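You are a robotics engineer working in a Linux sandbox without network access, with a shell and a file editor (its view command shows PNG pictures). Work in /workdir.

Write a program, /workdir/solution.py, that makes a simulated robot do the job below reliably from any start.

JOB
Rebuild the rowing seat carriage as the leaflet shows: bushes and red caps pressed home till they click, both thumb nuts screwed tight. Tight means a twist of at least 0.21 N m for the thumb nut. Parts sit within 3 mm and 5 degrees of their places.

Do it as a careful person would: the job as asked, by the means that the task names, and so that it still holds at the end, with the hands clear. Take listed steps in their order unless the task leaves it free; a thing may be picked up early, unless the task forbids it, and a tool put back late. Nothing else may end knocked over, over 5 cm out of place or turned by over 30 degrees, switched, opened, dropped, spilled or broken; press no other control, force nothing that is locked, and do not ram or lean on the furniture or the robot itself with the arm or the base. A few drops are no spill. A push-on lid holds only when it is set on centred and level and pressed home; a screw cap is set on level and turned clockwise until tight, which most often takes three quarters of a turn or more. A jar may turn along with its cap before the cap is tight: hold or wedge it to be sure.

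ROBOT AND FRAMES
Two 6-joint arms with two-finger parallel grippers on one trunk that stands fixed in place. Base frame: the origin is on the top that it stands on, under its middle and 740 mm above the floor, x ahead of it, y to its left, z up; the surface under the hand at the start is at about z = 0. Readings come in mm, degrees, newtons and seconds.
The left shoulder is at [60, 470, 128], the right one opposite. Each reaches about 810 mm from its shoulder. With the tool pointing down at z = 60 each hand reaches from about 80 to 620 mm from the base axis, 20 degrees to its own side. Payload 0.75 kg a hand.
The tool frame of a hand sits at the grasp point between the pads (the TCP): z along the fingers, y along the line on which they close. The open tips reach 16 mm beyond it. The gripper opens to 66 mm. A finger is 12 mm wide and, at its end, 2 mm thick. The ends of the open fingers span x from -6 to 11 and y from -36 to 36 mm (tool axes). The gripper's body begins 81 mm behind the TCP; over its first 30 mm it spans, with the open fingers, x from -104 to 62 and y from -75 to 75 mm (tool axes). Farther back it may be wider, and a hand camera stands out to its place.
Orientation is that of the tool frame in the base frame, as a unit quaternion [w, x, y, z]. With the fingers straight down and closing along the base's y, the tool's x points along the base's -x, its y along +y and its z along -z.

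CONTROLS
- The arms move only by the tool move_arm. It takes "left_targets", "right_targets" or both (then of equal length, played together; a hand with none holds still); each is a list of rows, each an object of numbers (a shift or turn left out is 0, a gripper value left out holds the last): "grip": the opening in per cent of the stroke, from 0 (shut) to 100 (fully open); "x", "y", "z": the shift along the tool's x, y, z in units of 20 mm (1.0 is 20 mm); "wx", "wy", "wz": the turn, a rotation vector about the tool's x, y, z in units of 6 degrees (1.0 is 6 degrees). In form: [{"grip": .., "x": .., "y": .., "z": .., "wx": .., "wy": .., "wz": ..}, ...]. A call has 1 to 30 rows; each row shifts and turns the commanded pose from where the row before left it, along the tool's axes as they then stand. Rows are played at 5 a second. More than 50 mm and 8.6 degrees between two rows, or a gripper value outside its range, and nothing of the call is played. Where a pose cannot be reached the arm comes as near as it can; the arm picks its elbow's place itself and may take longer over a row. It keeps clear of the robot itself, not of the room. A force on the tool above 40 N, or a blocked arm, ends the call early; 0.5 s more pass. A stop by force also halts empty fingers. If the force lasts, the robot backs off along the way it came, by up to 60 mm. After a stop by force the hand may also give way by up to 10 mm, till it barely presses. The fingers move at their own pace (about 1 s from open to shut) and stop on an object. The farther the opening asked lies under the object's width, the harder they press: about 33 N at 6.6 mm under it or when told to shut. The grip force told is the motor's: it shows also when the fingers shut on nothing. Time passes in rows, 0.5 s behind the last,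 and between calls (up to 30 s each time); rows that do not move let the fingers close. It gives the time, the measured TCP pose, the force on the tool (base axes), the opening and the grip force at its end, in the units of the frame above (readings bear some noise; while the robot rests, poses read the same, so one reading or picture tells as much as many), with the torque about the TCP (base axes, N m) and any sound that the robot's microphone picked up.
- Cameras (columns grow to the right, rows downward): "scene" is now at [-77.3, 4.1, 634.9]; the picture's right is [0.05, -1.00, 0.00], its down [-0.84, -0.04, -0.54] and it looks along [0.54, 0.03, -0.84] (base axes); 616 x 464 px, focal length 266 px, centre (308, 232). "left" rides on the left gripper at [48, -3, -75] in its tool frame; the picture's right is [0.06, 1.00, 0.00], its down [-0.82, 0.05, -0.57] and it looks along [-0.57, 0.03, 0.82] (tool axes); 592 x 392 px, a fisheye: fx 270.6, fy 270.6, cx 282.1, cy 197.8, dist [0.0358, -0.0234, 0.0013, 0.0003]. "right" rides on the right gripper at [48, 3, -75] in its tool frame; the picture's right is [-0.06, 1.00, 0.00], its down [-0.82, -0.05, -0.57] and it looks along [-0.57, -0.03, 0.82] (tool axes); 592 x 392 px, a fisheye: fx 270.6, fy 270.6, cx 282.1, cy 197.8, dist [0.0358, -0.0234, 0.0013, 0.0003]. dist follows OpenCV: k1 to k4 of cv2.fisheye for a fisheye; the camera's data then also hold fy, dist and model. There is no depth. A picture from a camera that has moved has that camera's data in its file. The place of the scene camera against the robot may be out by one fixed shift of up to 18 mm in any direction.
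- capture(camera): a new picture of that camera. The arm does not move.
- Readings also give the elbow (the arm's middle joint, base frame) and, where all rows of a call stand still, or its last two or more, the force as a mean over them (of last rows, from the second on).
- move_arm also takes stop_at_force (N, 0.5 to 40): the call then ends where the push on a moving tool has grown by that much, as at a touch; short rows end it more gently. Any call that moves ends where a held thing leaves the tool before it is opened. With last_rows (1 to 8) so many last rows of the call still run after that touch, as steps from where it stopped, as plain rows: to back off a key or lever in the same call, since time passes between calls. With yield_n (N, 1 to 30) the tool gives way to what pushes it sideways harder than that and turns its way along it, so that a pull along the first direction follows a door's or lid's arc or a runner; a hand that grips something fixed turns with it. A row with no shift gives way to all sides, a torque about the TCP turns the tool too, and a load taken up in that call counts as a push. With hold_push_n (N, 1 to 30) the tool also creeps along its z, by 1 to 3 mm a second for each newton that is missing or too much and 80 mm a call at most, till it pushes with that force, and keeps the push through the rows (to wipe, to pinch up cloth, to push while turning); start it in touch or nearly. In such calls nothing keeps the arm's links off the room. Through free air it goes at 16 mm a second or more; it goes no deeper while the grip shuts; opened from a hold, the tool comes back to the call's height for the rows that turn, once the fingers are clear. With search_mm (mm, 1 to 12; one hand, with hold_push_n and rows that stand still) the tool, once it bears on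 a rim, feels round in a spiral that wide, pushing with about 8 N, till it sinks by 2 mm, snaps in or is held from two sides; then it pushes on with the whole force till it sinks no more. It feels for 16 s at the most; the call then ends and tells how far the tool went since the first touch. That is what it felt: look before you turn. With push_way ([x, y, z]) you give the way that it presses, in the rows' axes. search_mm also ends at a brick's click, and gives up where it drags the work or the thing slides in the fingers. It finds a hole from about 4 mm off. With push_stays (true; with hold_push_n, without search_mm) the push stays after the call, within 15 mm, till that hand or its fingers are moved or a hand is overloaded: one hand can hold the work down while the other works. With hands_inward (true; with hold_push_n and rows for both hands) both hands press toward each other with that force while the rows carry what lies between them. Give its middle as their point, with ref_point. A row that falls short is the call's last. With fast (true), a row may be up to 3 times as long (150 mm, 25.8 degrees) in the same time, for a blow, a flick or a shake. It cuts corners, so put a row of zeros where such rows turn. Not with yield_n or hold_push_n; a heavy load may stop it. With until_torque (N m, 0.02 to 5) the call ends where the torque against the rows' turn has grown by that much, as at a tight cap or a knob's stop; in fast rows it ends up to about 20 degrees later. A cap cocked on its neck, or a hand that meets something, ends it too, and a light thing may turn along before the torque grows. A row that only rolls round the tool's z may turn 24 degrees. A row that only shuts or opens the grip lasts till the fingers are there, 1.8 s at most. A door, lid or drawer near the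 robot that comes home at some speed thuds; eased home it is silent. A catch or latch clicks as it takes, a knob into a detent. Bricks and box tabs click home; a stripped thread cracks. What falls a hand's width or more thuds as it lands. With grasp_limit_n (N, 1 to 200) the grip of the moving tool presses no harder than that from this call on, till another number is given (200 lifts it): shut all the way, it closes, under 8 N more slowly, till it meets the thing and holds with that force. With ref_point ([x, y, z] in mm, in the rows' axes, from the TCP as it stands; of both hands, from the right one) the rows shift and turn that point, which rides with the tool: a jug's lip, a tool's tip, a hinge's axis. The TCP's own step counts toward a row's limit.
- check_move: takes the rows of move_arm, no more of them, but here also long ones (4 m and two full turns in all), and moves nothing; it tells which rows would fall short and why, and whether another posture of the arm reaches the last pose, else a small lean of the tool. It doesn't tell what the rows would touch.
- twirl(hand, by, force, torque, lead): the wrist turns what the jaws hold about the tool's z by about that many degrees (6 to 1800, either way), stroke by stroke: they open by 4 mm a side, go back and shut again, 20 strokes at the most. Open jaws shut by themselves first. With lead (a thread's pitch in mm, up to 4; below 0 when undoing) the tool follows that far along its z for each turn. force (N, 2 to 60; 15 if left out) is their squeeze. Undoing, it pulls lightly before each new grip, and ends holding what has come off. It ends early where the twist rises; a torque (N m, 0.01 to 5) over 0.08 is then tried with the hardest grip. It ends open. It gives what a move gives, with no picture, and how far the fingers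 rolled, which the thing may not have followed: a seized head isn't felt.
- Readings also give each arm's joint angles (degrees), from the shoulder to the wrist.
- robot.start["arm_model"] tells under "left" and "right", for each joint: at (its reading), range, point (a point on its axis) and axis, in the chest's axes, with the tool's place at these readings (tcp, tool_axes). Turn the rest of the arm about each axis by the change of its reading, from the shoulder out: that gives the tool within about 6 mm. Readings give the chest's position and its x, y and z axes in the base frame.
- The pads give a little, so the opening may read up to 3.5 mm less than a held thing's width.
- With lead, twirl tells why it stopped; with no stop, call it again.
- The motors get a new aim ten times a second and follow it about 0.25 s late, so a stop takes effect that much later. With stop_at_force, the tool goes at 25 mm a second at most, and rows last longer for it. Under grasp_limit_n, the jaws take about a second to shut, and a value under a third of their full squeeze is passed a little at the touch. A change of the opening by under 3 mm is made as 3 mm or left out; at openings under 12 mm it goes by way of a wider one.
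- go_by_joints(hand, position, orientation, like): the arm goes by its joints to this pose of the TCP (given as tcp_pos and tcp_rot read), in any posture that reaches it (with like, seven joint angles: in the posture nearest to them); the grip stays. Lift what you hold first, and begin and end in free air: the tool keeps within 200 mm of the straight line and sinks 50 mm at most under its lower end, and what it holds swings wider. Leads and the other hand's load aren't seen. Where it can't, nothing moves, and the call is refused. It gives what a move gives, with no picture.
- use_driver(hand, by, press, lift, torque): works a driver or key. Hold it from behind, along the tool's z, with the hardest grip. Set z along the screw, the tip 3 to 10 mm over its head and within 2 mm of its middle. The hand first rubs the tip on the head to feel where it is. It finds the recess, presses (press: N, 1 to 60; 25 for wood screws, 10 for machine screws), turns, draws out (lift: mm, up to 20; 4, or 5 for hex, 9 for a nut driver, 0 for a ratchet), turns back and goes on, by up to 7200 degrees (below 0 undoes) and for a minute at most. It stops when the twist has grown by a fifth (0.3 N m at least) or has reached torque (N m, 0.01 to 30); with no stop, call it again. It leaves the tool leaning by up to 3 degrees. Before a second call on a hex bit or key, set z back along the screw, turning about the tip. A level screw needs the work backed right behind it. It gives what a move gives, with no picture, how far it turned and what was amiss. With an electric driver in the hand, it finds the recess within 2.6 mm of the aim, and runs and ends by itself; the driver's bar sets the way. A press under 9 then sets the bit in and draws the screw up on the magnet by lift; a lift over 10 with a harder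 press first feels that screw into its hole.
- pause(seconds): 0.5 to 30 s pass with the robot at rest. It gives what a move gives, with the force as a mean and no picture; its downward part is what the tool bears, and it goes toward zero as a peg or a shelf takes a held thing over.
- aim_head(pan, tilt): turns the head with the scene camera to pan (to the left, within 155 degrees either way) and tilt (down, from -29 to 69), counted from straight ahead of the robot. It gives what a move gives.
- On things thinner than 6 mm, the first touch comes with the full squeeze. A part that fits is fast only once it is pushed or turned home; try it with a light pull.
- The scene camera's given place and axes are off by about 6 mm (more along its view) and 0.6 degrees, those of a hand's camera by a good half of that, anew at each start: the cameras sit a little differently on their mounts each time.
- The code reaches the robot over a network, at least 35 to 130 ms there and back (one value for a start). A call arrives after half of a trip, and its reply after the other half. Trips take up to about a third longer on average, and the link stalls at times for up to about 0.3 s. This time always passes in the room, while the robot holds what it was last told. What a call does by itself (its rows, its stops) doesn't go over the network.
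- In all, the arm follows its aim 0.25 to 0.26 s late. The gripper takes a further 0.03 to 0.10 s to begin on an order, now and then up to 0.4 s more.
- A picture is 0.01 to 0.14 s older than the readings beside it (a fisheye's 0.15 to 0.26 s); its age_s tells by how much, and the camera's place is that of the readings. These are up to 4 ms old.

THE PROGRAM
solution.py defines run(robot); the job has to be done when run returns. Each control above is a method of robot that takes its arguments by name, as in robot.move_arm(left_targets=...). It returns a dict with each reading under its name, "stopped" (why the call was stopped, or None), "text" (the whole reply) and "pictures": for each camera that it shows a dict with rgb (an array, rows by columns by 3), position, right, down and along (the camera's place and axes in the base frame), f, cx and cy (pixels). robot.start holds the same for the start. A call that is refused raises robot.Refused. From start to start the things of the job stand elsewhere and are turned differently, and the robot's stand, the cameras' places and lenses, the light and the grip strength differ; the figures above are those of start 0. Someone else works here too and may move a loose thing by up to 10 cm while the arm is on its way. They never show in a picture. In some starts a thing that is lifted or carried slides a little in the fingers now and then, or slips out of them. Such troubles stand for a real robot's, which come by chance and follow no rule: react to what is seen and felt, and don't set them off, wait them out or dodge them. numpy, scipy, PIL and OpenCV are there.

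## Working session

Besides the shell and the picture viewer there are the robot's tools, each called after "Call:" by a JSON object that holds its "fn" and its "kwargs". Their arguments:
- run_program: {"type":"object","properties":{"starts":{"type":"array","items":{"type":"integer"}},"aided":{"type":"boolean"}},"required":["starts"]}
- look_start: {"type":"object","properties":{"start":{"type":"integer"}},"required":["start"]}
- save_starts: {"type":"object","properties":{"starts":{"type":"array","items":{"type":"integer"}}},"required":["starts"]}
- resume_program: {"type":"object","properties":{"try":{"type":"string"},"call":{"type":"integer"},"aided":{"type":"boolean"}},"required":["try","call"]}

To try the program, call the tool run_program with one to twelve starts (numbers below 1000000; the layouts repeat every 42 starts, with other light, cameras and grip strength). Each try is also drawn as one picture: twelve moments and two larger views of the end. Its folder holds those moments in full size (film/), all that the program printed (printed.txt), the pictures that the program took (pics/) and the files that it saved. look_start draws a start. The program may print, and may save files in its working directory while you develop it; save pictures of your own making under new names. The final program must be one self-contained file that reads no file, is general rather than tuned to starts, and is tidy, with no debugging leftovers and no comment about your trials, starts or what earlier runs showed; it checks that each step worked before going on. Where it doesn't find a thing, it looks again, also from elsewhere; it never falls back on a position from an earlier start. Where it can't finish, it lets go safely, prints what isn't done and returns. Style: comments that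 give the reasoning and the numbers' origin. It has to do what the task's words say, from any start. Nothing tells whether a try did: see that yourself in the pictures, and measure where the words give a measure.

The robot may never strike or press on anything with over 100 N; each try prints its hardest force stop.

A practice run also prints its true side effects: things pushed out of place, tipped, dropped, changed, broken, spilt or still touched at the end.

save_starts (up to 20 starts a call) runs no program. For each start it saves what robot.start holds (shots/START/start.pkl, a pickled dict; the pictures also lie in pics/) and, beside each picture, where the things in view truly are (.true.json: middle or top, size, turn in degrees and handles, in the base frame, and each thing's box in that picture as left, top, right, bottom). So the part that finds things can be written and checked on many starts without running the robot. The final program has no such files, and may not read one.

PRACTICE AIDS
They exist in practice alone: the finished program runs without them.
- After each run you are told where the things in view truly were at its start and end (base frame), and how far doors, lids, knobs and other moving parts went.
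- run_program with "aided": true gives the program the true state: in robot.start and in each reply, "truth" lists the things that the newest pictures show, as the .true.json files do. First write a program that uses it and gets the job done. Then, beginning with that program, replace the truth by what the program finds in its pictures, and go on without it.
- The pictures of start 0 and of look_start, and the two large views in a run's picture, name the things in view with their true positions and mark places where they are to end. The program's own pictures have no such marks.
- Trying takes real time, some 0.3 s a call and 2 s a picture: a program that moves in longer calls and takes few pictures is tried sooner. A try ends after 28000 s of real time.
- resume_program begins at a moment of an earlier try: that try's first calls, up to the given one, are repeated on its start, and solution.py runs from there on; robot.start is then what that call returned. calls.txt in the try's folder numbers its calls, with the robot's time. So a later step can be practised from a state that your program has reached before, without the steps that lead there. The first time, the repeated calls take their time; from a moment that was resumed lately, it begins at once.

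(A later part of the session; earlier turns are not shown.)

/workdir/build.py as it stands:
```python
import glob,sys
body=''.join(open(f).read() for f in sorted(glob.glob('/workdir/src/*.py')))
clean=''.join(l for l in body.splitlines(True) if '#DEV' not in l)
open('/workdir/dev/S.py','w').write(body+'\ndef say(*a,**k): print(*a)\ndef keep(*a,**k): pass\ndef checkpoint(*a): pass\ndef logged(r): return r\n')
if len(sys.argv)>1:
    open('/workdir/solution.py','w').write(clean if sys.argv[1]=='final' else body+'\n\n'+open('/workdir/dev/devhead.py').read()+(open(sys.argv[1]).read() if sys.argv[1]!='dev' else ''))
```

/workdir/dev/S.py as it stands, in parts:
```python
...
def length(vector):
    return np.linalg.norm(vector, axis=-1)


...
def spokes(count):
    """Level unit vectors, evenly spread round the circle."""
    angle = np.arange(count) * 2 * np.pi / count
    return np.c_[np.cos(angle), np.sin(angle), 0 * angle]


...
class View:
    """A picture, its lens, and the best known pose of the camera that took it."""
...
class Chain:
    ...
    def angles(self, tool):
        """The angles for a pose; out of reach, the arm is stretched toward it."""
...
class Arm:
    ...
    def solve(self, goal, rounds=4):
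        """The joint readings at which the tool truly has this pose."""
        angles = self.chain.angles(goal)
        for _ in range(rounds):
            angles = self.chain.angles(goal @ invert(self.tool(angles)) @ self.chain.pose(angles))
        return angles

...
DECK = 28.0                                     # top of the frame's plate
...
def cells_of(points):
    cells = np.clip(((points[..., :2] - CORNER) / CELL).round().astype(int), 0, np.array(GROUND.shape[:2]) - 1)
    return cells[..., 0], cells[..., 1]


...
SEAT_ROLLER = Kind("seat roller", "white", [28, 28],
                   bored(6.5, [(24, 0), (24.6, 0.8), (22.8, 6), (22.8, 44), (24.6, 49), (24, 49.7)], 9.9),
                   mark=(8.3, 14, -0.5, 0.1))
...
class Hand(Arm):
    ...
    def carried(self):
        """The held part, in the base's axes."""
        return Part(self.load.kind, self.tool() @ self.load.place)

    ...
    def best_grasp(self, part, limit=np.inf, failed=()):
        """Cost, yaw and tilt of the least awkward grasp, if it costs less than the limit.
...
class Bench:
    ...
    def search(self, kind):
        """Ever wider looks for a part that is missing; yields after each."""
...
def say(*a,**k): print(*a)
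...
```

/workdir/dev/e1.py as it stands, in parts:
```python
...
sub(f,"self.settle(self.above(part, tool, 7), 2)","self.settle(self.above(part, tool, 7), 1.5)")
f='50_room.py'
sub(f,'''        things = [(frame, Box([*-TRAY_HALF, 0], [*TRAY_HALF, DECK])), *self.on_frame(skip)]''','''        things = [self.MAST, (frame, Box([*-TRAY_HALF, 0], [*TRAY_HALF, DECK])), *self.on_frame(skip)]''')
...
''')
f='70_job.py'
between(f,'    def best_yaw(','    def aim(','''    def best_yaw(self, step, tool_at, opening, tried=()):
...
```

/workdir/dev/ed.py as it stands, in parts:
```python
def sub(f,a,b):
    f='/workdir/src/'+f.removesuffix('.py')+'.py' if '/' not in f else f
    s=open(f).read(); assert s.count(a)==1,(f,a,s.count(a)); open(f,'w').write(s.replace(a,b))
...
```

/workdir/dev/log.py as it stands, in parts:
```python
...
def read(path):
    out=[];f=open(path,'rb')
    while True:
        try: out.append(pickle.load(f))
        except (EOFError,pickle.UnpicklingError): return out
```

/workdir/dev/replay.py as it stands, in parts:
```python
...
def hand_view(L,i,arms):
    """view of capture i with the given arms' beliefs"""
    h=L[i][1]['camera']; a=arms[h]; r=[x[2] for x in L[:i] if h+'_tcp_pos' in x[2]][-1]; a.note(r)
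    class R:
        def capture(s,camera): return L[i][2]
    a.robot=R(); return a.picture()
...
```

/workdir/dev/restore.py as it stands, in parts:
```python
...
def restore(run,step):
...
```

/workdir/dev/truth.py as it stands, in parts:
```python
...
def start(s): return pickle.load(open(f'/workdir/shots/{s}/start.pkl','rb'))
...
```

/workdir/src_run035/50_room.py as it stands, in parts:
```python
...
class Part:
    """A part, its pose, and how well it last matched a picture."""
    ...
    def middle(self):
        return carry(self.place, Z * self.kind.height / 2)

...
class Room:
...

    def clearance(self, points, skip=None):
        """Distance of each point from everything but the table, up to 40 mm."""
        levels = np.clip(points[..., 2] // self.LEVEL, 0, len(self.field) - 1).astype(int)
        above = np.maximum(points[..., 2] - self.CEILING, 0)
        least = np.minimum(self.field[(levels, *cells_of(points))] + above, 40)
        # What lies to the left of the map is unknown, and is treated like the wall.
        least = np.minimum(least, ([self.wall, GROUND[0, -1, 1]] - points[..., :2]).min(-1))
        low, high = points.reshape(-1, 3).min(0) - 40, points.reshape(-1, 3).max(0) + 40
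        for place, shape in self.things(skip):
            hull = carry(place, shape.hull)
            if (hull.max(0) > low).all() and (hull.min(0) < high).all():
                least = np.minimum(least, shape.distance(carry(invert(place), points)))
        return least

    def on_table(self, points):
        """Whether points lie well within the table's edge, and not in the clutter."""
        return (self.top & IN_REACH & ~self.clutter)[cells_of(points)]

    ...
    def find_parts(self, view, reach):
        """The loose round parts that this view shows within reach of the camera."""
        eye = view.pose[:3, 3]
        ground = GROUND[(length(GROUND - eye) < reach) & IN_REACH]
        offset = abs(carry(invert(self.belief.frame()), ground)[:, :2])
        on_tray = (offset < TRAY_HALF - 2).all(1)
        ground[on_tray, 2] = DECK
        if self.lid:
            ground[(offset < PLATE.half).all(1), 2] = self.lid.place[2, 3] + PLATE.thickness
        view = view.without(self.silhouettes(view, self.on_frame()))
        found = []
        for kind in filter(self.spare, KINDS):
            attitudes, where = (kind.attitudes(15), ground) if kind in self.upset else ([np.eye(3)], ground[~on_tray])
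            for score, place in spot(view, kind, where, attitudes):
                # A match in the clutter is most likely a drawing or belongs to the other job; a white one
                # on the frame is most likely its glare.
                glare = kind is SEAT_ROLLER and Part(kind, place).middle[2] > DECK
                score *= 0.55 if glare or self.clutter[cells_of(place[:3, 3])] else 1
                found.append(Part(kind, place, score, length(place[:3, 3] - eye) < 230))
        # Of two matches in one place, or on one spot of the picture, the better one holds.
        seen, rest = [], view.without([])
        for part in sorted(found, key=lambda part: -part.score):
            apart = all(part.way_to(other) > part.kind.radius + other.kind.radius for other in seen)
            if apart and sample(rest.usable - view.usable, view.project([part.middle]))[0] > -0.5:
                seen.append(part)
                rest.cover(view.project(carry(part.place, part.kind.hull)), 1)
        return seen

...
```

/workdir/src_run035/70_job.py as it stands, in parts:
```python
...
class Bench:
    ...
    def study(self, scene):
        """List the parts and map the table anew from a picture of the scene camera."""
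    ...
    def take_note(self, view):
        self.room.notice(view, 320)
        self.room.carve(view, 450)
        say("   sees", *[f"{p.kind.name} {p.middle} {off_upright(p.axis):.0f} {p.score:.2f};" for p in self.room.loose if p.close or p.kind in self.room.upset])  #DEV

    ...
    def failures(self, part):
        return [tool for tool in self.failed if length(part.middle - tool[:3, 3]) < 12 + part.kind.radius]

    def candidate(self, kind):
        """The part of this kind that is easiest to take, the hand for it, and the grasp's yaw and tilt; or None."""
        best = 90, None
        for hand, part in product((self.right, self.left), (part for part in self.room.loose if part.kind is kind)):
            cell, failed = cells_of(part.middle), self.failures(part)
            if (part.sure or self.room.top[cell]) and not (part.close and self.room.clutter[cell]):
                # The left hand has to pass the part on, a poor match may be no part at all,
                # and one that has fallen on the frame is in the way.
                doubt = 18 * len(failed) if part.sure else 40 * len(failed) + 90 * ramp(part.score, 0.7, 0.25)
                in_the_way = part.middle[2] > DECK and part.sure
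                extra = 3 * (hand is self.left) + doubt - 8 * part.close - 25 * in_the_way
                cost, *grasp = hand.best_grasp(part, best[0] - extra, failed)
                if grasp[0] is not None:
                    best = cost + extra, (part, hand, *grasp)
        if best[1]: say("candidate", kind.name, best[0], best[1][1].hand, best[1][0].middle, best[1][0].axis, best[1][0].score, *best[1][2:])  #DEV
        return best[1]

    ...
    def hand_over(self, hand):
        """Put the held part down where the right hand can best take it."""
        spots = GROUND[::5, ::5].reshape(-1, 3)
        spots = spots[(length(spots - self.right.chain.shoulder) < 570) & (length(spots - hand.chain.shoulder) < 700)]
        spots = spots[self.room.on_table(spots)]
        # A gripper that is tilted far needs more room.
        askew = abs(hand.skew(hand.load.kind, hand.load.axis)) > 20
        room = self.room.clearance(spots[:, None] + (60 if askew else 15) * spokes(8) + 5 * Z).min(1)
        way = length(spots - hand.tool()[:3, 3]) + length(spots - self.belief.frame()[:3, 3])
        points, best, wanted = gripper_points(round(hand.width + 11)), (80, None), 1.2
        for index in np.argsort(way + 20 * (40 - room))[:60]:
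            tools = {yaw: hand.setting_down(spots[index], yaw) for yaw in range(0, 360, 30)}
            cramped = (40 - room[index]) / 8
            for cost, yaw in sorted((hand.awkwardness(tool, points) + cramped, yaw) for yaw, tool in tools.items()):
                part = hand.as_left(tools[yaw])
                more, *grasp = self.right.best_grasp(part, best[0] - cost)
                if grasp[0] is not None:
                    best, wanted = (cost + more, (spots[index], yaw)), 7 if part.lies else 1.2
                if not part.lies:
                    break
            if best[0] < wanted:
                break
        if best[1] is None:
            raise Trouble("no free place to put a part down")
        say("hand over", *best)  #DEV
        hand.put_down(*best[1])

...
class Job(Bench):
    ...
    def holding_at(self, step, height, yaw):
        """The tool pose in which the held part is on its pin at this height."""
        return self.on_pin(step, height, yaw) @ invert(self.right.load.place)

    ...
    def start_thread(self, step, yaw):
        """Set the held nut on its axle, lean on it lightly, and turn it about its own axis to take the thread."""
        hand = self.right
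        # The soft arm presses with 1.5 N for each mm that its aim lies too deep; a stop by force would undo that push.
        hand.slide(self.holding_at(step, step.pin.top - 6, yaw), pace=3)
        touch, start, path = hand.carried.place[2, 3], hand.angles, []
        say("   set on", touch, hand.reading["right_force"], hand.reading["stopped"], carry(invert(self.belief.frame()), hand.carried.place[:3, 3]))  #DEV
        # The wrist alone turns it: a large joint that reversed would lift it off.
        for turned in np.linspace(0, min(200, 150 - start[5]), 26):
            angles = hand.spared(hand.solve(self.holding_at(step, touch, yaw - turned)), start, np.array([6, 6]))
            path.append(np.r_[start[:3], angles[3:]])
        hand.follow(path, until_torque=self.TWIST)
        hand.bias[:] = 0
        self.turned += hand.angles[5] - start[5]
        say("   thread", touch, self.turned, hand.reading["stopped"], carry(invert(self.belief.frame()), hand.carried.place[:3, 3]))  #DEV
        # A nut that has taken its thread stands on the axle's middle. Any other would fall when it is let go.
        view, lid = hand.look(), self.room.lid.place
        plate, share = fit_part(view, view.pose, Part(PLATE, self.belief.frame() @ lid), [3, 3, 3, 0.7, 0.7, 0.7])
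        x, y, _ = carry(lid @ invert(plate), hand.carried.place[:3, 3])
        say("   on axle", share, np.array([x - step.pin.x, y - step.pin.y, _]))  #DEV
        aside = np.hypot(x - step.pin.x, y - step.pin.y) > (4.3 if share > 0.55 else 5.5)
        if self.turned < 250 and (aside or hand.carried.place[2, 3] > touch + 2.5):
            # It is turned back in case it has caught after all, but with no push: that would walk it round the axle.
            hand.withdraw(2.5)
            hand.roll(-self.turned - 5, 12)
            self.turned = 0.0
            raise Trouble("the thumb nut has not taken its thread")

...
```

```bash
cd /workdir && cat > dev/t109.py <<'E'
import glob,re,sys
rows=[]
for f in sorted(glob.glob('/workdir/runs/0[23]*/notes.txt')):
    run=f.split('/')[-2]
    if int(run[:3]) not in map(int,sys.argv[1].split(',')): continue
    L=open(f).read().splitlines()
    for i,l in enumerate(L):
        if '   set on' in l:
            nums=lambda s:[float(x) for x in re.findall(r'-?\d+\.?\d*',s.split(']',1)[1])]
            so=nums(l); th=next((nums(x) for x in L[i:i+3] if '   thread' in x),None); ax=next((nums(x) for x in L[i:i+5] if 'on axle' in x),None)
            nxt=next((x for x in L[i+1:] if 'stroke' in x or 'TROUBLE' in x),'')
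            out='ok' if 'stroke' in nxt else nxt.split('TROUBLE')[-1].strip()[14:]
            if th and ax: print(run,l.split()[0][1:],'F',so[1:4],'set',[round(so[-3]-13.5,1),round(so[-2]-70*(1 if so[-2]>0 else -1),1),so[-1]],'walk',[round(a-b,1) for a,b in zip(th[-3:],so[-3:])],'turn',round(th[1]),'cam',ax,'y+' if so[-2]>0 else 'y-',out)
E
python3 dev/t109.py 29,32,33,34,36 | cut -c1-170
```

```text
029_start45 405 F [0.3, -0.2, 10.0] set [0.5, 1.0, 101.8] walk [4.4, -3.6, 0.4] turn 200 cam [0.75, 5.6, -2.7, 100.0] y+ has not taken its thread
029_start45 417 F [7.2, 9.1, 7.5] set [2.2, 0.1, 103.0] walk [-8.1, -2.4, 0.0] turn 399 cam [0.73, -6.7, -0.7, 101.7] y+ ok
029_start45 476 F [-5.1, -2.7, 11.6] set [-1.6, -0.3, 100.6] walk [-0.2, -2.4, -1.1] turn 192 cam [0.87, -0.8, -0.6, 98.6] y- ok
029_start48 441 F [-2.2, -3.0, 4.9] set [-0.9, -0.1, 102.5] walk [3.2, 1.2, -1.2] turn 201 cam [0.77, 1.9, -0.3, 99.4] y+ ok
029_start48 536 F [-3.0, -2.1, 8.0] set [0.6, 0.2, 100.9] walk [0.2, -0.7, -1.3] turn 189 cam [0.84, 0.1, 0.3, 98.9] y- ok
029_start54 426 F [-0.1, -0.4, 7.6] set [0.6, 0.3, 101.5] walk [-0.8, -1.6, -0.5] turn 200 cam [0.76, -0.7, 0.0, 100.4] y+ ok
029_start54 489 F [-2.6, -3.8, 10.9] set [-0.3, -0.8, 101.4] walk [-0.5, -2.6, -0.9] turn 193 cam [0.82, 0.2, -0.2, 98.8] y- ok
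029_start56 443 F [-4.0, -3.2, 3.3] set [-2.0, 0.4, 100.0] walk [1.9, 0.6, -0.4] turn 200 cam [0.78, 0.8, -0.8, 99.3] y+ ok
029_start56 536 F [-1.7, -2.1, 13.4] set [-1.0, 0.4, 101.0] walk [0.3, 0.2, -0.8] turn 190 cam [0.9, 1.2, 1.2, 101.4] y- ok
029_start62 389 F [-0.3, 0.2, 3.9] set [0.2, 1.6, 100.0] walk [-0.1, -0.8, -0.1] turn 200 cam [0.73, 0.1, 0.3, 100.2] y+ ok
029_start62 470 F [1.6, 0.3, 6.7] set [0.3, 1.6, 99.5] walk [0.3, -3.1, -1.1] turn 194 cam [0.79, -0.8, 2.4, 98.7] y- ok
029_start66 382 F [-3.5, -6.8, 9.7] set [-0.4, -0.3, 100.7] walk [2.7, 0.8, -0.9] turn 200 cam [0.82, 1.0, -0.1, 99.0] y+ ok
029_start66 451 F [1.0, -0.6, 5.7] set [0.5, -0.4, 101.4] walk [-0.8, -3.1, -0.8] turn 190 cam [0.86, 0.4, -0.7, 98.7] y- ok
029_start67 674 F [-4.0, -5.1, 7.4] set [0.8, 0.0, 101.8] walk [1.5, 0.4, -0.5] turn 200 cam [0.65, 1.9, 0.0, 101.1] y+ ok
029_start67 789 F [-1.0, -0.4, 9.4] set [0.9, 0.5, 102.5] walk [0.1, -0.5, -0.6] turn 185 cam [0.76, 1.2, 6.6, 100.8] y- has not taken its thread
029_start67 805 F [-1.7, -3.4, 11.8] set [-0.9, 0.3, 101.9] walk [1.9, -2.5, -1.6] turn 200 cam [0.86, 0.3, -0.7, 99.1] y- ok
029_start68 411 F [-2.3, -4.4, 7.2] set [0.2, 0.5, 101.5] walk [1.2, 0.2, -0.7] turn 200 cam [0.63, 1.6, -0.1, 100.1] y+ ok
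029_start68 490 F [-1.2, -2.0, 5.9] set [1.0, 0.3, 100.7] walk [0.2, 0.1, -0.3] turn 6 cam [0.69, -0.0, -0.6, 99.6] y- ok
029_start69 427 F [-1.2, -1.0, 6.5] set [-0.3, 1.5, 101.9] walk [1.9, 0.1, -1.3] turn 200 cam [0.83, 0.9, 0.4, 98.0] y+ ok
029_start69 497 F [-1.1, -0.6, 10.7] set [1.6, 0.2, 101.4] walk [-0.8, -1.9, -0.8] turn 191 cam [0.82, 1.4, -1.5, 101.0] y- ok
029_start70 465 F [-1.3, -4.8, 5.4] set [-1.0, 0.9, 100.4] walk [2.3, 0.3, -0.5] turn 200 cam [0.52, 2.0, 1.7, 99.1] y+ ok
029_start70 543 F [-1.8, -3.4, 8.8] set [0.7, 0.3, 101.0] walk [0.6, -1.3, -1.3] turn 196 cam [0.76, -0.4, 3.0, 99.4] y- ok
029_start90 463 F [-4.3, -5.1, 6.2] set [1.1, 1.2, 101.8] walk [0.3, 0.4, -0.1] turn 200 cam [0.72, -1.5, 0.2, 100.8] y+ ok
029_start90 547 F [-0.7, -1.3, 6.9] set [0.8, -0.2, 100.3] walk [0.6, -0.4, -0.3] turn 58 cam [0.8, 0.0, 1.1, 100.7] y- ok
032_start113 421 F [-1.1, -3.3, 5.3] set [-1.2, 0.1, 101.0] walk [2.6, 0.3, -1.2] turn 200 cam [0.81, 1.7, -0.3, 97.8] y+ ok
032_start113 489 F [-1.3, -2.3, 7.7] set [1.2, -0.1, 100.1] walk [-0.7, -2.0, -0.8] turn 194 cam [0.89, -0.2, -1.2, 98.2] y- ok
032_start114 369 F [-2.0, -4.6, 1.9] set [-0.3, 0.4, 101.8] walk [3.0, -2.5, -0.9] turn 200 cam [0.58, 2.9, -1.7, 100.8] y+ has not taken its thread
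032_start114 386 F [-2.9, -5.9, 5.4] set [-0.1, -2.2, 101.1] walk [1.1, -0.6, -0.7] turn 200 cam [0.86, 0.2, -0.9, 99.3] y+ ok
032_start114 449 F [-1.8, -2.5, 9.3] set [-0.4, 0.4, 101.2] walk [-1.4, -4.8, -1.1] turn 188 cam [0.91, -0.9, -1.2, 99.1] y- ok
032_start115 433 F [0.8, -0.8, 6.8] set [0.3, 0.9, 101.5] walk [2.4, -1.9, -1.3] turn 199 cam [0.55, 2.4, -0.5, 100.5] y+ ok
032_start115 496 F [-2.0, -1.4, 8.2] set [-0.1, 0.8, 100.4] walk [0.4, -2.6, -1.0] turn 48 cam [0.88, 0.6, 0.2, 100.2] y- ok
032_start116 409 F [-3.3, -5.2, 7.6] set [-1.2, 0.6, 101.2] walk [2.7, 0.7, -1.3] turn 200 cam [0.74, 0.7, 0.2, 100.1] y+ ok
032_start116 495 F [-0.3, -1.1, 8.1] set [0.2, 0.8, 101.3] walk [-0.2, -2.0, -1.6] turn 189 cam [0.78, -0.3, -0.1, 99.0] y- ok
032_start118 458 F [-1.4, -3.3, 4.6] set [-2.3, 1.4, 102.8] walk [1.5, -0.3, -0.8] turn 200 cam [0.71, 0.1, 0.5, 99.2] y+ ok
032_start118 514 F [-2.4, -2.7, 8.1] set [0.8, 0.2, 101.3] walk [-0.7, -2.2, -0.3] turn 178 cam [0.77, 1.9, -2.4, 102.2] y- has not taken its thread
032_start118 531 F [-0.9, -4.2, 12.3] set [0.7, -0.3, 101.9] walk [0.1, -0.8, -0.8] turn 200 cam [0.85, -0.0, 0.2, 99.0] y- ok
032_start119 429 F [-3.2, -4.9, 8.5] set [-0.5, -0.1, 101.6] walk [0.4, 0.5, 0.0] turn 200 cam [0.84, 0.3, -1.2, 100.9] y+ ok
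032_start119 499 F [-3.0, -2.5, 9.1] set [0.5, 0.9, 100.3] walk [-1.2, -1.9, -0.4] turn 192 cam [0.92, 1.0, -0.3, 101.1] y- ok
032_start120 363 F [-2.2, -3.6, 8.0] set [-0.1, -0.1, 100.4] walk [-0.1, 1.0, -1.6] turn 200 cam [0.78, -0.8, -0.1, 99.7] y+ ok
032_start120 436 F [-3.7, -2.3, 8.4] set [-0.3, 1.2, 100.8] walk [0.0, -0.6, -1.3] turn 200 cam [0.86, -0.1, 0.6, 98.6] y- ok
032_start121 417 F [1.0, -0.3, 6.3] set [1.4, -0.3, 100.6] walk [0.9, 0.5, -0.7] turn 200 cam [0.59, 3.6, -0.4, 98.7] y+ has not taken its thread
032_start121 435 F [-3.5, -5.1, 3.3] set [0.5, 1.4, 100.7] walk [1.5, -3.4, -0.7] turn 173 cam [0.8, 0.7, -0.9, 99.6] y+ ok
032_start121 500 F [-3.4, -4.5, 10.9] set [0.6, -0.8, 102.2] walk [0.2, -3.0, -2.1] turn 200 cam [0.76, -1.1, -3.9, 99.3] y- has not taken its thread
032_start121 516 F [-1.3, -3.1, 10.1] set [-1.5, -0.1, 101.5] walk [9.3, -2.9, -0.3] turn 201 cam [0.97, 5.9, -0.3, 100.7] y- has not taken its thread
032_start121 548 F [-2.3, -4.9, 10.3] set [1.0, -1.5, 103.4] walk [-0.3, -2.1, -3.3] turn 157 cam [0.92, -0.1, -1.4, 98.2] y- ok
032_start123 425 F [-4.2, -8.2, 4.5] set [-1.5, -0.4, 101.9] walk [2.5, 1.3, -1.0] turn 200 cam [0.65, 0.8, 0.1, 100.9] y+ ok
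032_start123 491 F [-1.5, -1.3, 8.3] set [-0.3, 0.9, 100.6] walk [0.1, -2.2, -0.5] turn 193 cam [0.86, 1.3, 0.2, 100.9] y- ok
032_start124 457 F [-2.4, -6.3, 13.7] set [-1.5, -0.1, 100.5] walk [0.0, 0.2, -0.3] turn 29 cam [0.96, -1.3, -1.0, 99.5] y+ ok
032_start124 533 F [-2.2, -3.0, 5.5] set [1.0, 0.6, 100.1] walk [-2.0, 0.8, -1.0] turn 37 cam [0.84, -1.0, 0.4, 99.7] y- ok
032_start85 362 F [-2.2, -3.0, 10.2] set [-0.4, -0.2, 102.0] walk [2.2, -1.6, -1.1] turn 200 cam [0.78, 1.3, -0.7, 99.6] y+ ok
032_start85 422 F [-3.5, -4.8, 12.3] set [-1.3, -0.8, 100.2] walk [0.6, 0.1, -0.2] turn 20 cam [0.68, -1.0, -0.4, 98.0] y- ok
032_start86 396 F [-1.9, -2.6, 8.9] set [-1.3, 0.7, 100.4] walk [1.9, 0.3, -0.9] turn 200 cam [0.65, 0.7, 0.2, 99.7] y+ ok
032_start86 461 F [-1.2, -1.5, 9.7] set [0.0, -0.2, 99.8] walk [0.2, -1.7, -0.7] turn 182 cam [0.86, -0.5, -0.5, 98.6] y- ok
033_start100 373 F [-1.1, -0.8, 7.5] set [0.6, 1.1, 101.4] walk [-0.5, -0.4, 0.5] turn 201 cam [0.65, -0.5, 0.2, 100.4] y+ ok
033_start100 454 F [-2.8, -2.6, 11.6] set [1.7, 0.9, 101.5] walk [-0.4, -0.9, -2.1] turn 200 cam [0.74, 1.9, -1.4, 102.1] y- ok
033_start101 428 F [-2.4, -3.3, 7.5] set [-1.0, 1.1, 101.7] walk [1.4, 0.1, -0.8] turn 200 cam [0.55, 0.9, 1.9, 100.8] y+ ok
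033_start101 541 F [-3.5, -2.1, 7.7] set [0.3, 0.3, 100.7] walk [0.3, -1.4, -1.4] turn 190 cam [0.84, 0.9, -0.8, 100.7] y- ok
033_start102 410 F [-1.5, -3.5, 4.1] set [-0.5, 0.9, 102.8] walk [1.6, 0.5, -1.5] turn 200 cam [0.71, 2.3, 2.2, 99.2] y+ ok
033_start102 495 F [-2.2, -1.0, 8.6] set [0.7, 1.0, 100.7] walk [0.5, -1.2, -1.0] turn 116 cam [1.0, -0.4, 0.2, 99.6] y- ok
033_start103 454 F [-0.9, -3.2, 4.5] set [1.6, 1.6, 100.0] walk [-1.1, -0.9, -1.4] turn 200 cam [0.76, -0.6, 0.1, 100.2] y+ ok
033_start103 534 F [-2.3, -1.9, 9.3] set [-0.2, 0.1, 102.6] walk [-0.7, 3.6, -0.4] turn 185 cam [0.78, -0.6, 7.7, 102.6] y- has not taken its thread
033_start103 552 F [-1.4, -2.4, 9.5] set [0.2, 0.4, 101.9] walk [0.6, -1.1, -2.9] turn 199 cam [0.81, 0.7, -0.9, 98.8] y- ok
033_start88 407 F [-5.3, -11.0, 12.4] set [0.0, -0.5, 102.0] walk [1.0, 0.0, -1.2] turn 200 cam [0.71, -0.2, -0.5, 99.5] y+ ok
033_start88 474 F [-3.0, -4.1, 8.5] set [-0.6, -0.1, 101.3] walk [-0.9, -1.9, -1.1] turn 186 cam [0.92, -0.9, -1.4, 98.4] y- ok
033_start89 443 F [-3.1, -5.7, 6.9] set [-0.8, -0.1, 102.2] walk [1.4, 0.2, -1.3] turn 200 cam [0.83, 0.7, -1.0, 100.1] y+ ok
033_start89 515 F [-2.5, -1.6, 7.7] set [-1.2, 1.1, 101.2] walk [-0.4, -3.8, -1.0] turn 193 cam [0.92, -0.7, -1.3, 98.0] y- ok
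033_start91 533 F [-1.4, -3.1, 1.6] set [-1.3, -0.4, 101.0] walk [1.9, 1.1, -0.7] turn 200 cam [0.67, 0.5, 0.2, 99.3] y+ ok
033_start91 591 F [-0.9, -0.6, 6.7] set [2.1, 0.7, 100.5] walk [-1.0, -1.7, -0.7] turn 4 cam [0.63, -0.1, -0.4, 99.1] y- ok
033_start92 381 F [-2.7, -4.4, 1.4] set [0.2, 0.5, 101.5] walk [0.0, 0.4, -1.5] turn 200 cam [0.74, 1.7, -0.7, 98.3] y+ ok
033_start92 450 F [-1.0, -1.3, 7.9] set [0.1, -0.3, 101.1] walk [-0.7, 1.7, -1.1] turn 187 cam [0.86, 1.1, -0.9, 100.5] y- ok
033_start93 360 F [-1.5, -3.5, 12.1] set [0.5, -1.0, 102.6] walk [0.3, 0.3, -0.5] turn 19 cam [0.86, -1.5, -1.1, 99.0] y+ ok
033_start93 449 F [-3.2, -4.8, 9.9] set [-0.1, -1.6, 100.8] walk [-0.4, -1.8, -1.2] turn 185 cam [0.74, -1.4, 3.9, 99.0] y- ok
033_start94 412 F [-4.0, -3.3, 8.6] set [-0.7, -1.0, 100.1] walk [2.9, 1.3, -1.0] turn 200 cam [0.76, 1.8, 0.2, 101.0] y+ ok
033_start94 501 F [-0.9, -3.5, 7.2] set [1.3, 0.2, 101.0] walk [-0.1, -1.7, -0.8] turn 196 cam [0.86, -0.0, 0.3, 99.4] y- ok
033_start97 405 F [-2.4, -5.2, 10.3] set [0.4, -0.3, 103.4] walk [-0.7, 0.2, -1.2] turn 200 cam [0.77, 0.9, -1.0, 101.0] y+ ok
033_start97 482 F [-3.1, -1.4, 4.5] set [0.6, 1.1, 100.5] walk [-0.5, -2.3, -1.0] turn 191 cam [0.97, 0.8, -0.7, 100.7] y- ok
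033_start99 408 F [-3.8, -4.6, 6.1] set [0.8, -1.2, 100.8] walk [1.7, 0.7, -1.2] turn 200 cam [0.51, 3.7, -0.1, 97.9] y+ ok
033_start99 497 F [-1.4, -1.4, 8.3] set [0.2, 1.6, 100.3] walk [1.2, -4.4, -1.4] turn 91 cam [0.45, 1.9, -2.4, 98.4] y- ok
036_start151 532 F [-1.7, -1.8, 13.1] set [-2.8, 0.3, 100.0] walk [1.7, -0.1, -1.1] turn 200 cam [0.82, -0.3, -0.8, 99.3] y+ ok
036_start151 607 F [-4.4, -5.5, 10.9] set [-1.3, 1.1, 101.4] walk [-0.2, -1.7, -0.8] turn 187 cam [0.97, -0.6, -0.5, 98.7] y- ok
036_start175 467 F [-2.9, -4.9, 4.7] set [-2.3, 0.9, 101.0] walk [1.5, 0.1, -0.5] turn 200 cam [0.81, 1.1, 0.1, 99.3] y+ ok
036_start175 558 F [-3.6, -2.3, 8.2] set [-0.3, 0.5, 102.2] walk [-0.1, -0.4, -1.7] turn 190 cam [0.92, 0.6, 1.0, 101.3] y- ok
036_start176 376 F [-0.6, -3.0, 7.5] set [0.6, 0.4, 102.7] walk [2.1, 0.3, -1.4] turn 200 cam [0.8, 2.3, -0.4, 97.9] y+ ok
036_start176 445 F [-1.5, -0.8, 8.4] set [0.0, 1.2, 100.5] walk [-0.7, -4.2, -1.2] turn 190 cam [0.92, -0.4, -1.6, 98.5] y- ok
036_start181 365 F [-1.3, -1.5, 8.7] set [0.5, -1.1, 100.5] walk [2.0, 0.9, -0.7] turn 200 cam [0.74, 2.4, -0.7, 99.7] y+ ok
036_start181 426 F [-2.6, -3.6, 6.5] set [0.6, -0.9, 100.4] walk [-0.7, -2.1, -0.8] turn 190 cam [0.95, -0.2, -1.2, 98.4] y- ok
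036_start183 400 F [-3.3, -1.4, 4.8] set [0.5, 0.9, 101.2] walk [0.9, 0.4, -0.9] turn 200 cam [0.7, 1.1, 0.7, 99.6] y+ ok
036_start183 479 F [-1.5, -0.5, 6.1] set [0.6, 0.4, 99.5] walk [-0.4, -1.8, -0.4] turn 192 cam [0.87, -0.8, -0.2, 98.3] y- ok
036_start185 435 F [-5.1, -10.3, 6.5] set [0.2, -1.2, 102.9] walk [1.5, 1.1, -1.2] turn 200 cam [0.53, 1.7, -0.2, 101.0] y+ ok
036_start185 511 F [-3.9, -1.9, 13.0] set [0.4, 0.4, 101.3] walk [-1.4, -4.7, -1.2] turn 190 cam [0.73, -0.9, -0.5, 99.1] y- ok
036_start187 410 F [-3.1, -6.7, 8.1] set [0.9, -0.4, 101.3] walk [1.5, 0.7, -0.9] turn 200 cam [0.58, 1.4, 0.2, 101.1] y+ ok
036_start187 485 F [-1.9, -2.0, 8.7] set [-0.2, 1.8, 100.8] walk [0.9, -4.6, -1.5] turn 188 cam [0.91, -0.3, -0.7, 98.9] y- ok
036_start191 448 F [-3.4, -3.5, 4.7] set [-2.0, 0.6, 99.2] walk [3.3, 0.0, -0.3] turn 200 cam [0.63, 0.2, -0.4, 99.0] y+ ok
036_start191 511 F [-2.3, -2.8, 9.9] set [1.3, -0.6, 99.8] walk [-2.1, 1.4, -0.7] turn 50 cam [0.84, -0.5, -1.1, 99.6] y- ok
036_start192 386 F [0.3, 1.3, 5.2] set [-0.1, 1.3, 100.9] walk [2.1, 0.4, -0.6] turn 200 cam [0.55, 1.5, 2.6, 101.8] y+ ok
036_start192 452 F [-0.7, -2.6, 4.2] set [0.8, 0.5, 99.6] walk [-0.3, -2.4, -0.2] turn 188 cam [0.87, 0.0, -0.6, 98.2] y- ok
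036_start194 397 F [-1.3, -3.0, 3.7] set [-0.2, 1.9, 101.9] walk [-0.8, -0.1, 0.4] turn 200 cam [0.74, -0.6, 0.3, 100.0] y+ ok
036_start194 455 F [-4.7, -2.9, 8.8] set [0.6, -0.3, 100.8] walk [-0.8, -1.5, -1.3] turn 189 cam [0.74, -0.4, 0.9, 99.1] y- ok
036_start195 456 F [-2.9, -6.1, 7.9] set [0.0, -1.1, 103.2] walk [2.6, 1.1, -1.9] turn 200 cam [0.81, 1.8, -0.2, 98.3] y+ ok
036_start195 528 F [-1.0, -2.9, 8.6] set [0.4, 0.6, 101.7] walk [1.9, -1.7, -0.2] turn 191 cam [0.94, 3.8, 0.9, 100.2] y- is not on its pin
036_start195 593 F [-1.0, -2.7, 8.6] set [0.7, 0.5, 102.3] walk [4.6, -4.0, -0.2] turn 200 cam [0.92, 5.8, -0.8, 100.9] y- has not taken its thread
036_start195 624 F [-1.3, -2.5, 10.1] set [-0.3, 0.1, 101.6] walk [4.3, -3.3, 0.2] turn 200 cam [0.76, 0.3, 0.3, 104.4] y- is not on its pin
036_start195 674 F [-2.7, -3.3, 7.5] set [-0.5, -1.1, 100.6] walk [-0.2, -3.2, -0.5] turn 147 cam [0.92, -0.6, -0.8, 99.2] y- ok
036_start196 395 F [-0.7, -1.7, 5.9] set [0.5, 0.9, 100.9] walk [-0.8, 0.1, -1.4] turn 200 cam [0.82, 0.7, 0.7, 98.5] y+ ok
036_start196 484 F [-1.3, -3.0, 8.4] set [0.3, 1.2, 101.1] walk [-0.2, -1.8, -0.2] turn 189 cam [0.93, 1.1, 1.0, 101.5] y- ok
```

```bash
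cd /workdir && grep -h "hand over" runs/02[5-9]*/notes.txt runs/03*/notes.txt | python3 -c "
import sys,re,numpy as np,collections
P=[]
for l in sys.stdin:
    m=re.search(r'hand over (\S+) \(array\(\[\s*(\S+),\s*(\S+),',l)
    P.append([float(x) for x in m.groups()])
P=np.array(P); print(len(P)); print(np.percentile(P[:,0],[50,90,99,100])); print(P[P[:,1]<100]); print(collections.Counter((P[:,1]//50*50).astype(int).tolist()))
"; grep -h TROUBLE runs/029*/notes.txt runs/03[2346]*/notes.txt | sed 's/.*TROUBLE//; s/row [0-9]*//' | cut -c1-110 | sort | uniq -c | sort -rn; cat src/40_things.py | sed -n 1,91p | grep -n "GROUND\|IN_REACH\|CELL"
```

```text
701
[0.08 0.55 4.71 6.52]
[[ 6.20e-01  8.00e+01 -1.60e+02]
 [ 2.50e-01 -4.00e+01 -1.60e+02]
 [ 3.00e-02  8.00e+01  8.00e+01]
 [ 3.00e-02  8.00e+01  8.00e+01]
 [ 7.90e-01  8.00e+01 -1.80e+02]
 [ 3.90e-01  8.00e+01 -1.40e+02]
 [ 6.10e-01  8.00e+01 -1.40e+02]
 [ 4.50e-01  6.00e+01 -1.00e+02]
 [ 6.90e-01  6.00e+01 -1.00e+02]
 [ 2.20e-01 -4.00e+01 -1.60e+02]
 [ 5.18e+00 -4.00e+01 -1.60e+02]
 [ 4.50e-01 -4.00e+01 -1.60e+02]
 [ 3.00e-02  8.00e+01  8.00e+01]]
Counter({150: 263, 200: 190, 100: 169, 250: 25, 450: 17, 400: 10, 50: 9, 350: 8, 300: 6, -50: 4})
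     10  the guide roller does not go home 
      9  the thumb nut has not taken its thread 
      8  stopped in  (right hand): the held thing left the tool; the commanded pose is now the measured one 
      7  stopped in  (left hand): the held thing left the tool; the commanded pose is now the measured one 
      6  the side plate is no longer where it was 
      4  the arm is in its own way 
      3  the side plate is no longer where it was
      3  the fingers missed the seat roller 
      2  the thumb nut is not on its pin 
      2  the fingers met something above the side plate 
      2  something is in the way of the seat roller 
      1  the push cap does not go over its pin 
      1  the bronze bush has slipped from the fingers 
      1  stopped in  (right hand): the held thing left the tool; the commanded pose is now the measured one
      1  something is in the way of the spacer sleeve 
      1  something is in the way of the spacer ring 
      1  no free way for the arm 
      1  could not get a good hold of a thumb nut 
49:CELL = 4.0
51:GROUND = np.stack(np.meshgrid(*map(np.arange, CORNER, [760, 640], [CELL] * 2), [0.0], indexing="ij"), -1)[:, :, 0]
52:FROM_SHOULDER = np.hypot(GROUND[..., 0] - 60, abs(GROUND[..., 1]) - 470)
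53:UNDER_ARMS = (FROM_SHOULDER < 112) | ((GROUND[..., 0] < 30) & (abs(GROUND[..., 1]) > 390))    # their feet and clamps
54:IN_REACH = (FROM_SHOULDER < 730) & (abs(GROUND[..., 1]) < 560) & ~UNDER_ARMS
58:    cells = np.clip(((points[..., :2] - CORNER) / CELL).round().astype(int), 0, np.array(GROUND.shape[:2]) - 1)
72:    offsets = np.stack(np.mgrid[-35:36, -35:36], -1) * CELL
82:            best = score[cell], GROUND[cell][:2], yaw
88:    pixels = view.project(GROUND + Z * DECK)
```

```bash
cd /workdir && grep -A2 "hand over.*\[ *-40" runs/02[5-9]*/notes.txt runs/03*/notes.txt | cut -c1-190; grep -B3 "own way\|good hold\|in the way of" runs/029*/notes.txt runs/03[2346]*/notes.txt | cut -c1-200
```

```text
runs/029_start65/notes.txt:[131 p33 t233] hand over 0.25 (array([ -40., -160.,    0.]), 90)
runs/029_start65/notes.txt-[133 p34 t238]    load seat roller 0.94 [17.5  0.3 40.9] [-24.9  -0.5 -51.6] 46.40
runs/029_start65/notes.txt-[134 p34 t241]    reach [ 0.9  0.5 -8.9] [0.8 0.8 0.1] [0.6, 1.7, 1.6] stopp
--
runs/036_start191/notes.txt:[208 p53 t365] hand over 0.22 (array([ -40., -160.,    0.]), 300)
runs/036_start191/notes.txt-[208 p53 t365] TROUBLE no free way for the arm 
runs/036_start191/notes.txt-[209 p53 t368] TROUBLE stopped in row 4 (left hand): the held thing left the tool; the commanded pose is now the measured one 
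--
runs/036_start191/notes.txt:[224 p58 t395] hand over 5.18 (array([ -40., -160.,    0.]), 0)
runs/036_start191/notes.txt-[226 p59 t402]    load bronze bush 0.81 [ 5.1 -0.2 10.6] [-36.6  -0.3  44.1] 17.50
runs/036_start191/notes.txt-[227 p59 t404]    reach [ 0.1  1.1 -9.7] [ 0.1 -0.4  0. ] [-0.5, 0.9, 0.3] stopp
--
runs/036_start191/notes.txt:[241 p63 t424] hand over 0.45 (array([ -40., -160.,    0.]), 90)
runs/036_start191/notes.txt-[243 p64 t428]    load bronze bush 0.74 [ 9.  -0.1 22.1] [-25.7  -0.1 -51.2] 26.90
runs/036_start191/notes.txt-[244 p64 t431]    reach [ 0.2  0.1 -9.1] [0.9 0.6 0.3] [-1.7, 1.7, 1.1] stopp
runs/029_start67/notes.txt-[174 p58 t359]    other 0.44 0.59 [-0.2  1.   0.1]
runs/029_start67/notes.txt-[174 p58 t359]    near 0.59 [ 30.3 -15.6  -2.    4.5  -2.4  84.1]
runs/029_start67/notes.txt-[174 p58 t359] candidate seat roller 81.86 right [ 365.6 -356.1   24.6] [-0.2  1.   0.1] 0.72 279.16 48
runs/029_start67/notes.txt:[175 p58 t361] TROUBLE the arm is in its own way 
--
runs/029_start67/notes.txt-[626 p172 t1124]    load thumb nut 0.93 [-2.   0.3 26.8] [ 18.2  -0.2 -54.3] 28.30
runs/029_start67/notes.txt-[627 p172 t1127]    reach [ -1.1  -3.3 -10.8] [-9.2  6.1 -0.6] [0.4, 2.2, 3.3] stopp
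runs/029_start67/notes.txt-[628 p172 t1128]    reach [ -1.4  -3.1 -10.8] [-8.3  5.7 -0.4] [0.6, 2.3, 3.1] stopp
runs/029_start67/notes.txt:[630 p172 t1131] TROUBLE could not get a good hold of a thumb nut 
--
runs/029_start69/notes.txt-[42 p14 t76]    load spacer ring 0.89 [ 0.9  0.  17.2] [ -1.   -0.2 -57.3] 21.20
runs/029_start69/notes.txt-[43 p14 t77]    reach [  3.   -0.5 -32.9] [-0.1  0.4  0. ] [0.0, -1.5, 0.0] stopp
runs/029_start69/notes.txt-[44 p14 t79]    reach [  1.5   3.1 -33.1] [ 1.   0.6 -0. ] [-0.1, -0.6, -0.1] stopp
runs/029_start69/notes.txt:[44 p14 t79] TROUBLE something is in the way of the spacer ring 
--
runs/029_start90/notes.txt-[150 p39 t264]    reach [ -0.2  -9.5 -32.3] [-1.3 -0.6  1.7] [-0.2, 0.3, 1.9] stopp
runs/029_start90/notes.txt-[151 p39 t266]    reach [ -0.1 -12.2 -31.7] [-0.9 -1.1  1.7] [0.4, 1.8, 0.6] stopp
runs/029_start90/notes.txt-[152 p39 t268]    reach [  0.3 -11.6 -31.7] [-0.6 -1.4  1.5] [-1.7, -0.1, 1.9] stopp
runs/029_start90/notes.txt:[152 p39 t268] TROUBLE something is in the way of the seat roller 
--
runs/032_start120/notes.txt-[496 p99 t823] candidate push cap -4.39 right [ 173.5 -395.2    8. ] [0. 0. 1.] 0.96 33.43 -12
runs/032_start120/notes.txt-[498 p100 t825]    near 1.00 [ 0.3  0.5  1.  -0.  -0.1 -0. ]
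runs/032_start120/notes.txt-[499 p100 t827]    settle [ 0.6 -0.6 -0.3] [-0.2 -0.6  0. ]
runs/032_start120/notes.txt:[500 p100 t828] TROUBLE the arm is in its own way 
--
runs/032_start85/notes.txt-[287 p73 t499]    load spacer sleeve 0.84 [-0.3  0.1 37.4] [  2.2  -0.  -57.3] 15.00
runs/032_start85/notes.txt-[288 p73 t500]    reach [ -0.    1.2 -20.7] [ 0.3 -0.5 -0.2] [-0.8, 1.1, -0.2] stopp
runs/032_start85/notes.txt-[289 p73 t501]    reach [  0.2   2.5 -21.8] [ 0.2 -0.3 -0.1] [2.7, -4.7, 0.1] stopp
runs/032_start85/notes.txt:[289 p73 t501] TROUBLE something is in the way of the spacer sleeve 
--
runs/033_start100/notes.txt-[428 p94 t713] candidate thumb nut -3.99 right [ 40.  -88.   12.5] [0. 0. 1.] 0.82 -56.99 -12
runs/033_start100/notes.txt-[430 p95 t715]    near 1.00 [ -0.    0.2   0.3  -0.    0.  -12.6]
runs/033_start100/notes.txt-[431 p95 t717]    settle [-0.7 -0.4 -0. ] [-0.3 -1.1  0. ]
runs/033_start100/notes.txt:[432 p95 t718] TROUBLE the arm is in its own way 
--
runs/033_start103/notes.txt-[182 p50 t347]    load seat roller 0.85 [-22.7  -0.2   3.8] [51.8 -0.1 24.5] 45.60
runs/033_start103/notes.txt-[183 p50 t348]    reach [ -0.1  -0.2 -29.7] [ 0.9  0.7 -0.3] [0.2, -0.8, 1.2] stopp
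runs/033_start103/notes.txt-[184 p50 t349]    reach [  0.2   0.2 -29.8] [ 1.3  0.7 -0.3] [0.0, -3.0, -1.5] stopp
runs/033_start103/notes.txt:[184 p50 t349] TROUBLE something is in the way of the seat roller 
--
runs/033_start99/notes.txt-[468 p105 t791]    settle [ 0.6 -0.8  0.6] [ 0.7  0.7 -0.3]
runs/033_start99/notes.txt-[469 p105 t792]    reach [-1.  -0.1 -2.4] [ 1.5 -0.3  0.4] [0.5, -0.8, 1.6] 
runs/033_start99/notes.txt-[470 p105 t794]    grip 28.60 32.70 [0.3, 0.1, 3.8]
runs/033_start99/notes.txt:[471 p105 t794] TROUBLE the arm is in its own way 
```

```bash
cd /workdir && cat dev/ed.py && cat > tmp/e37.py <<'E'
def sub(f,a,b):
    p='/workdir/src/'+f; s=open(p).read(); assert s.count(a)==1,(f,a,s.count(a)); open(p,'w').write(s.replace(a,b))
sub('50_room.py','''    def clearance(self, points, skip=None):''','''    def in_clutter(self, part):
        """A part just before a leaflet joins that patch by its shadow, but has it on only a third of its sides."""
        around = part.middle + (part.kind.radius + 20) * spokes(16)
        return self.clutter[cells_of(part.middle)] and self.clutter[cells_of(around)].mean() > 0.4

    def clearance(self, points, skip=None):''')
sub('50_room.py','''                glare = kind is SEAT_ROLLER and Part(kind, place).middle[2] > DECK
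                score *= 0.55 if glare or self.clutter[cells_of(place[:3, 3])] else 1
''','''                glare = kind is SEAT_ROLLER and Part(kind, place).middle[2] > DECK
                score *= 0.55 if glare or self.in_clutter(Part(kind, place)) else 1
''')
sub('70_job.py','''            cell, failed = cells_of(part.middle), self.failures(part)
            if (part.sure or self.room.top[cell]) and not (part.close and self.room.clutter[cell]):
''','''            failed = self.failures(part)
            if (part.sure or self.room.top[cells_of(part.middle)]) and not (part.close and self.room.in_clutter(part)):
''')
sub('70_job.py','''        spots = spots[self.room.on_table(spots)]
        # A gripper''','''        # Behind the mast, the left arm cannot cross to the right side.
        spots = spots[self.room.on_table(spots) & ((spots[:, 0] > 70) | (hand is self.right))]
        # A gripper''')
sub('70_job.py','''        touch, start, path = hand.carried.place[2, 3], hand.angles, []
''','''        touch, start, path = hand.carried.place[:3, 3], hand.angles, []
''')
sub('70_job.py','''say("   set on", touch, ''','''say("   set on", touch[2], ''')
sub('70_job.py','''say("   thread", touch, ''','''say("   thread", touch[2], ''')
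sub('70_job.py','''hand.solve(self.holding_at(step, touch, yaw - turned))''','''hand.solve(self.holding_at(step, touch[2], yaw - turned))''')
sub('70_job.py','''        self.turned += hand.angles[5] - start[5]
        say("   thread"''','''        self.turned += hand.angles[5] - start[5]
        walk = hand.carried.place[:3, 3] - touch
        say("   thread"''')
sub('70_job.py','''        aside = np.hypot(x - step.pin.x, y - step.pin.y) > (4.3 if share > 0.55 else 5.5)
        if self.turned < 250 and (aside or hand.carried.place[2, 3] > touch + 2.5):
''','''        off = np.hypot(x - step.pin.x, y - step.pin.y)
        # The half turn draws it down by 0.7 mm. Where that is not felt, less of a sideways error is let pass.
        aside = off > (4.3 if share > 0.55 else 5.5) or (walk[2] > -0.5 and max(off, length(walk[:2])) > 3.5)
        if self.turned < 250 and (aside or hand.carried.place[2, 3] > touch[2] + 2.5):
''')
E
python3 tmp/e37.py && python3 build.py && awk 'length>120 && !/#DEV/' src/*.py; cd dev && cat > t110.py <<'E'
from restore import *
job,R=restore('036_start151',3)
def show(): print([(p.middle.round().tolist(),round(float(p.score),2),bool(p.close),bool(p.sure)) for p in job.room.loose if p.kind is SEAT_ROLLER])
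job.study(View(R.L[123][2]['pictures']['scene'])); show()
c=job.candidate(SEAT_ROLLER); print(c and (c[0].middle,c[1].hand,c[2:],c[1].best_grasp(c[0])))
for n in (162,185):
    job,R=restore('036_start151',3); job.study(View(R.L[123][2]['pictures']['scene']))
    v=hand_view(R.L,n,{h.hand:h for h in job.hands}); job.take_note(v); show()
    c=job.candidate(SEAT_ROLLER); print(c and (c[0].middle,c[1].hand,c[2:],c[1].best_grasp(c[0])))
E
python3 t110.py
```

```text
def sub(f,a,b):
    f='/workdir/src/'+f.removesuffix('.py')+'.py' if '/' not in f else f
    s=open(f).read(); assert s.count(a)==1,(f,a,s.count(a)); open(f,'w').write(s.replace(a,b))
def between(f,a,b,new):
    f='/workdir/src/'+f.removesuffix('.py')+'.py' if '/' not in f else f
    s=open(f).read(); i=s.index(a); j=s.index(b,i) if b else len(s); open(f,'w').write(s[:i]+new+s[j:])
[([430.0, -158.0, 25.0], 0.62, False, False), ([502.0, 113.0, 25.0], 0.47, False, False), ([374.0, -365.0, 25.0], 0.42, False, False), ([586.0, 543.0, 25.0], 0.23, False, False), ([507.0, -264.0, 25.0], 0.21, False, False)]
(array([ 429.5 , -158.5 ,   24.85]), 'right', (np.float64(10.147218923068927), 24), (np.float64(22.42370291453164), np.float64(10.147218923068927), 24))
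[([429.0, -157.0, 25.0], 0.7, True, True), ([502.0, 113.0, 25.0], 0.47, False, False), ([374.0, -365.0, 25.0], 0.42, False, False), ([586.0, 543.0, 25.0], 0.23, False, False), ([507.0, -264.0, 25.0], 0.21, False, False)]
(array([ 428.75, -156.75,   24.85]), 'right', (np.float64(145.36295708916907), 0), (np.float64(0.7637302915802339), np.float64(145.36295708916907), 0))
[([429.0, -157.0, 25.0], 0.94, True, True), ([502.0, 113.0, 25.0], 0.47, False, False), ([374.0, -365.0, 25.0], 0.42, False, False), ([586.0, 543.0, 25.0], 0.23, False, False), ([507.0, -264.0, 25.0], 0.21, False, False)]
(array([ 428.75, -156.75,   24.85]), 'right', (np.float64(130.36295708916907), 0), (np.float64(0.6075940877398601), np.float64(130.36295708916907), 0))
```

```bash
cd /workdir && python3 build.py dev && python3 -m py_compile solution.py
```

```text
(no output)
```

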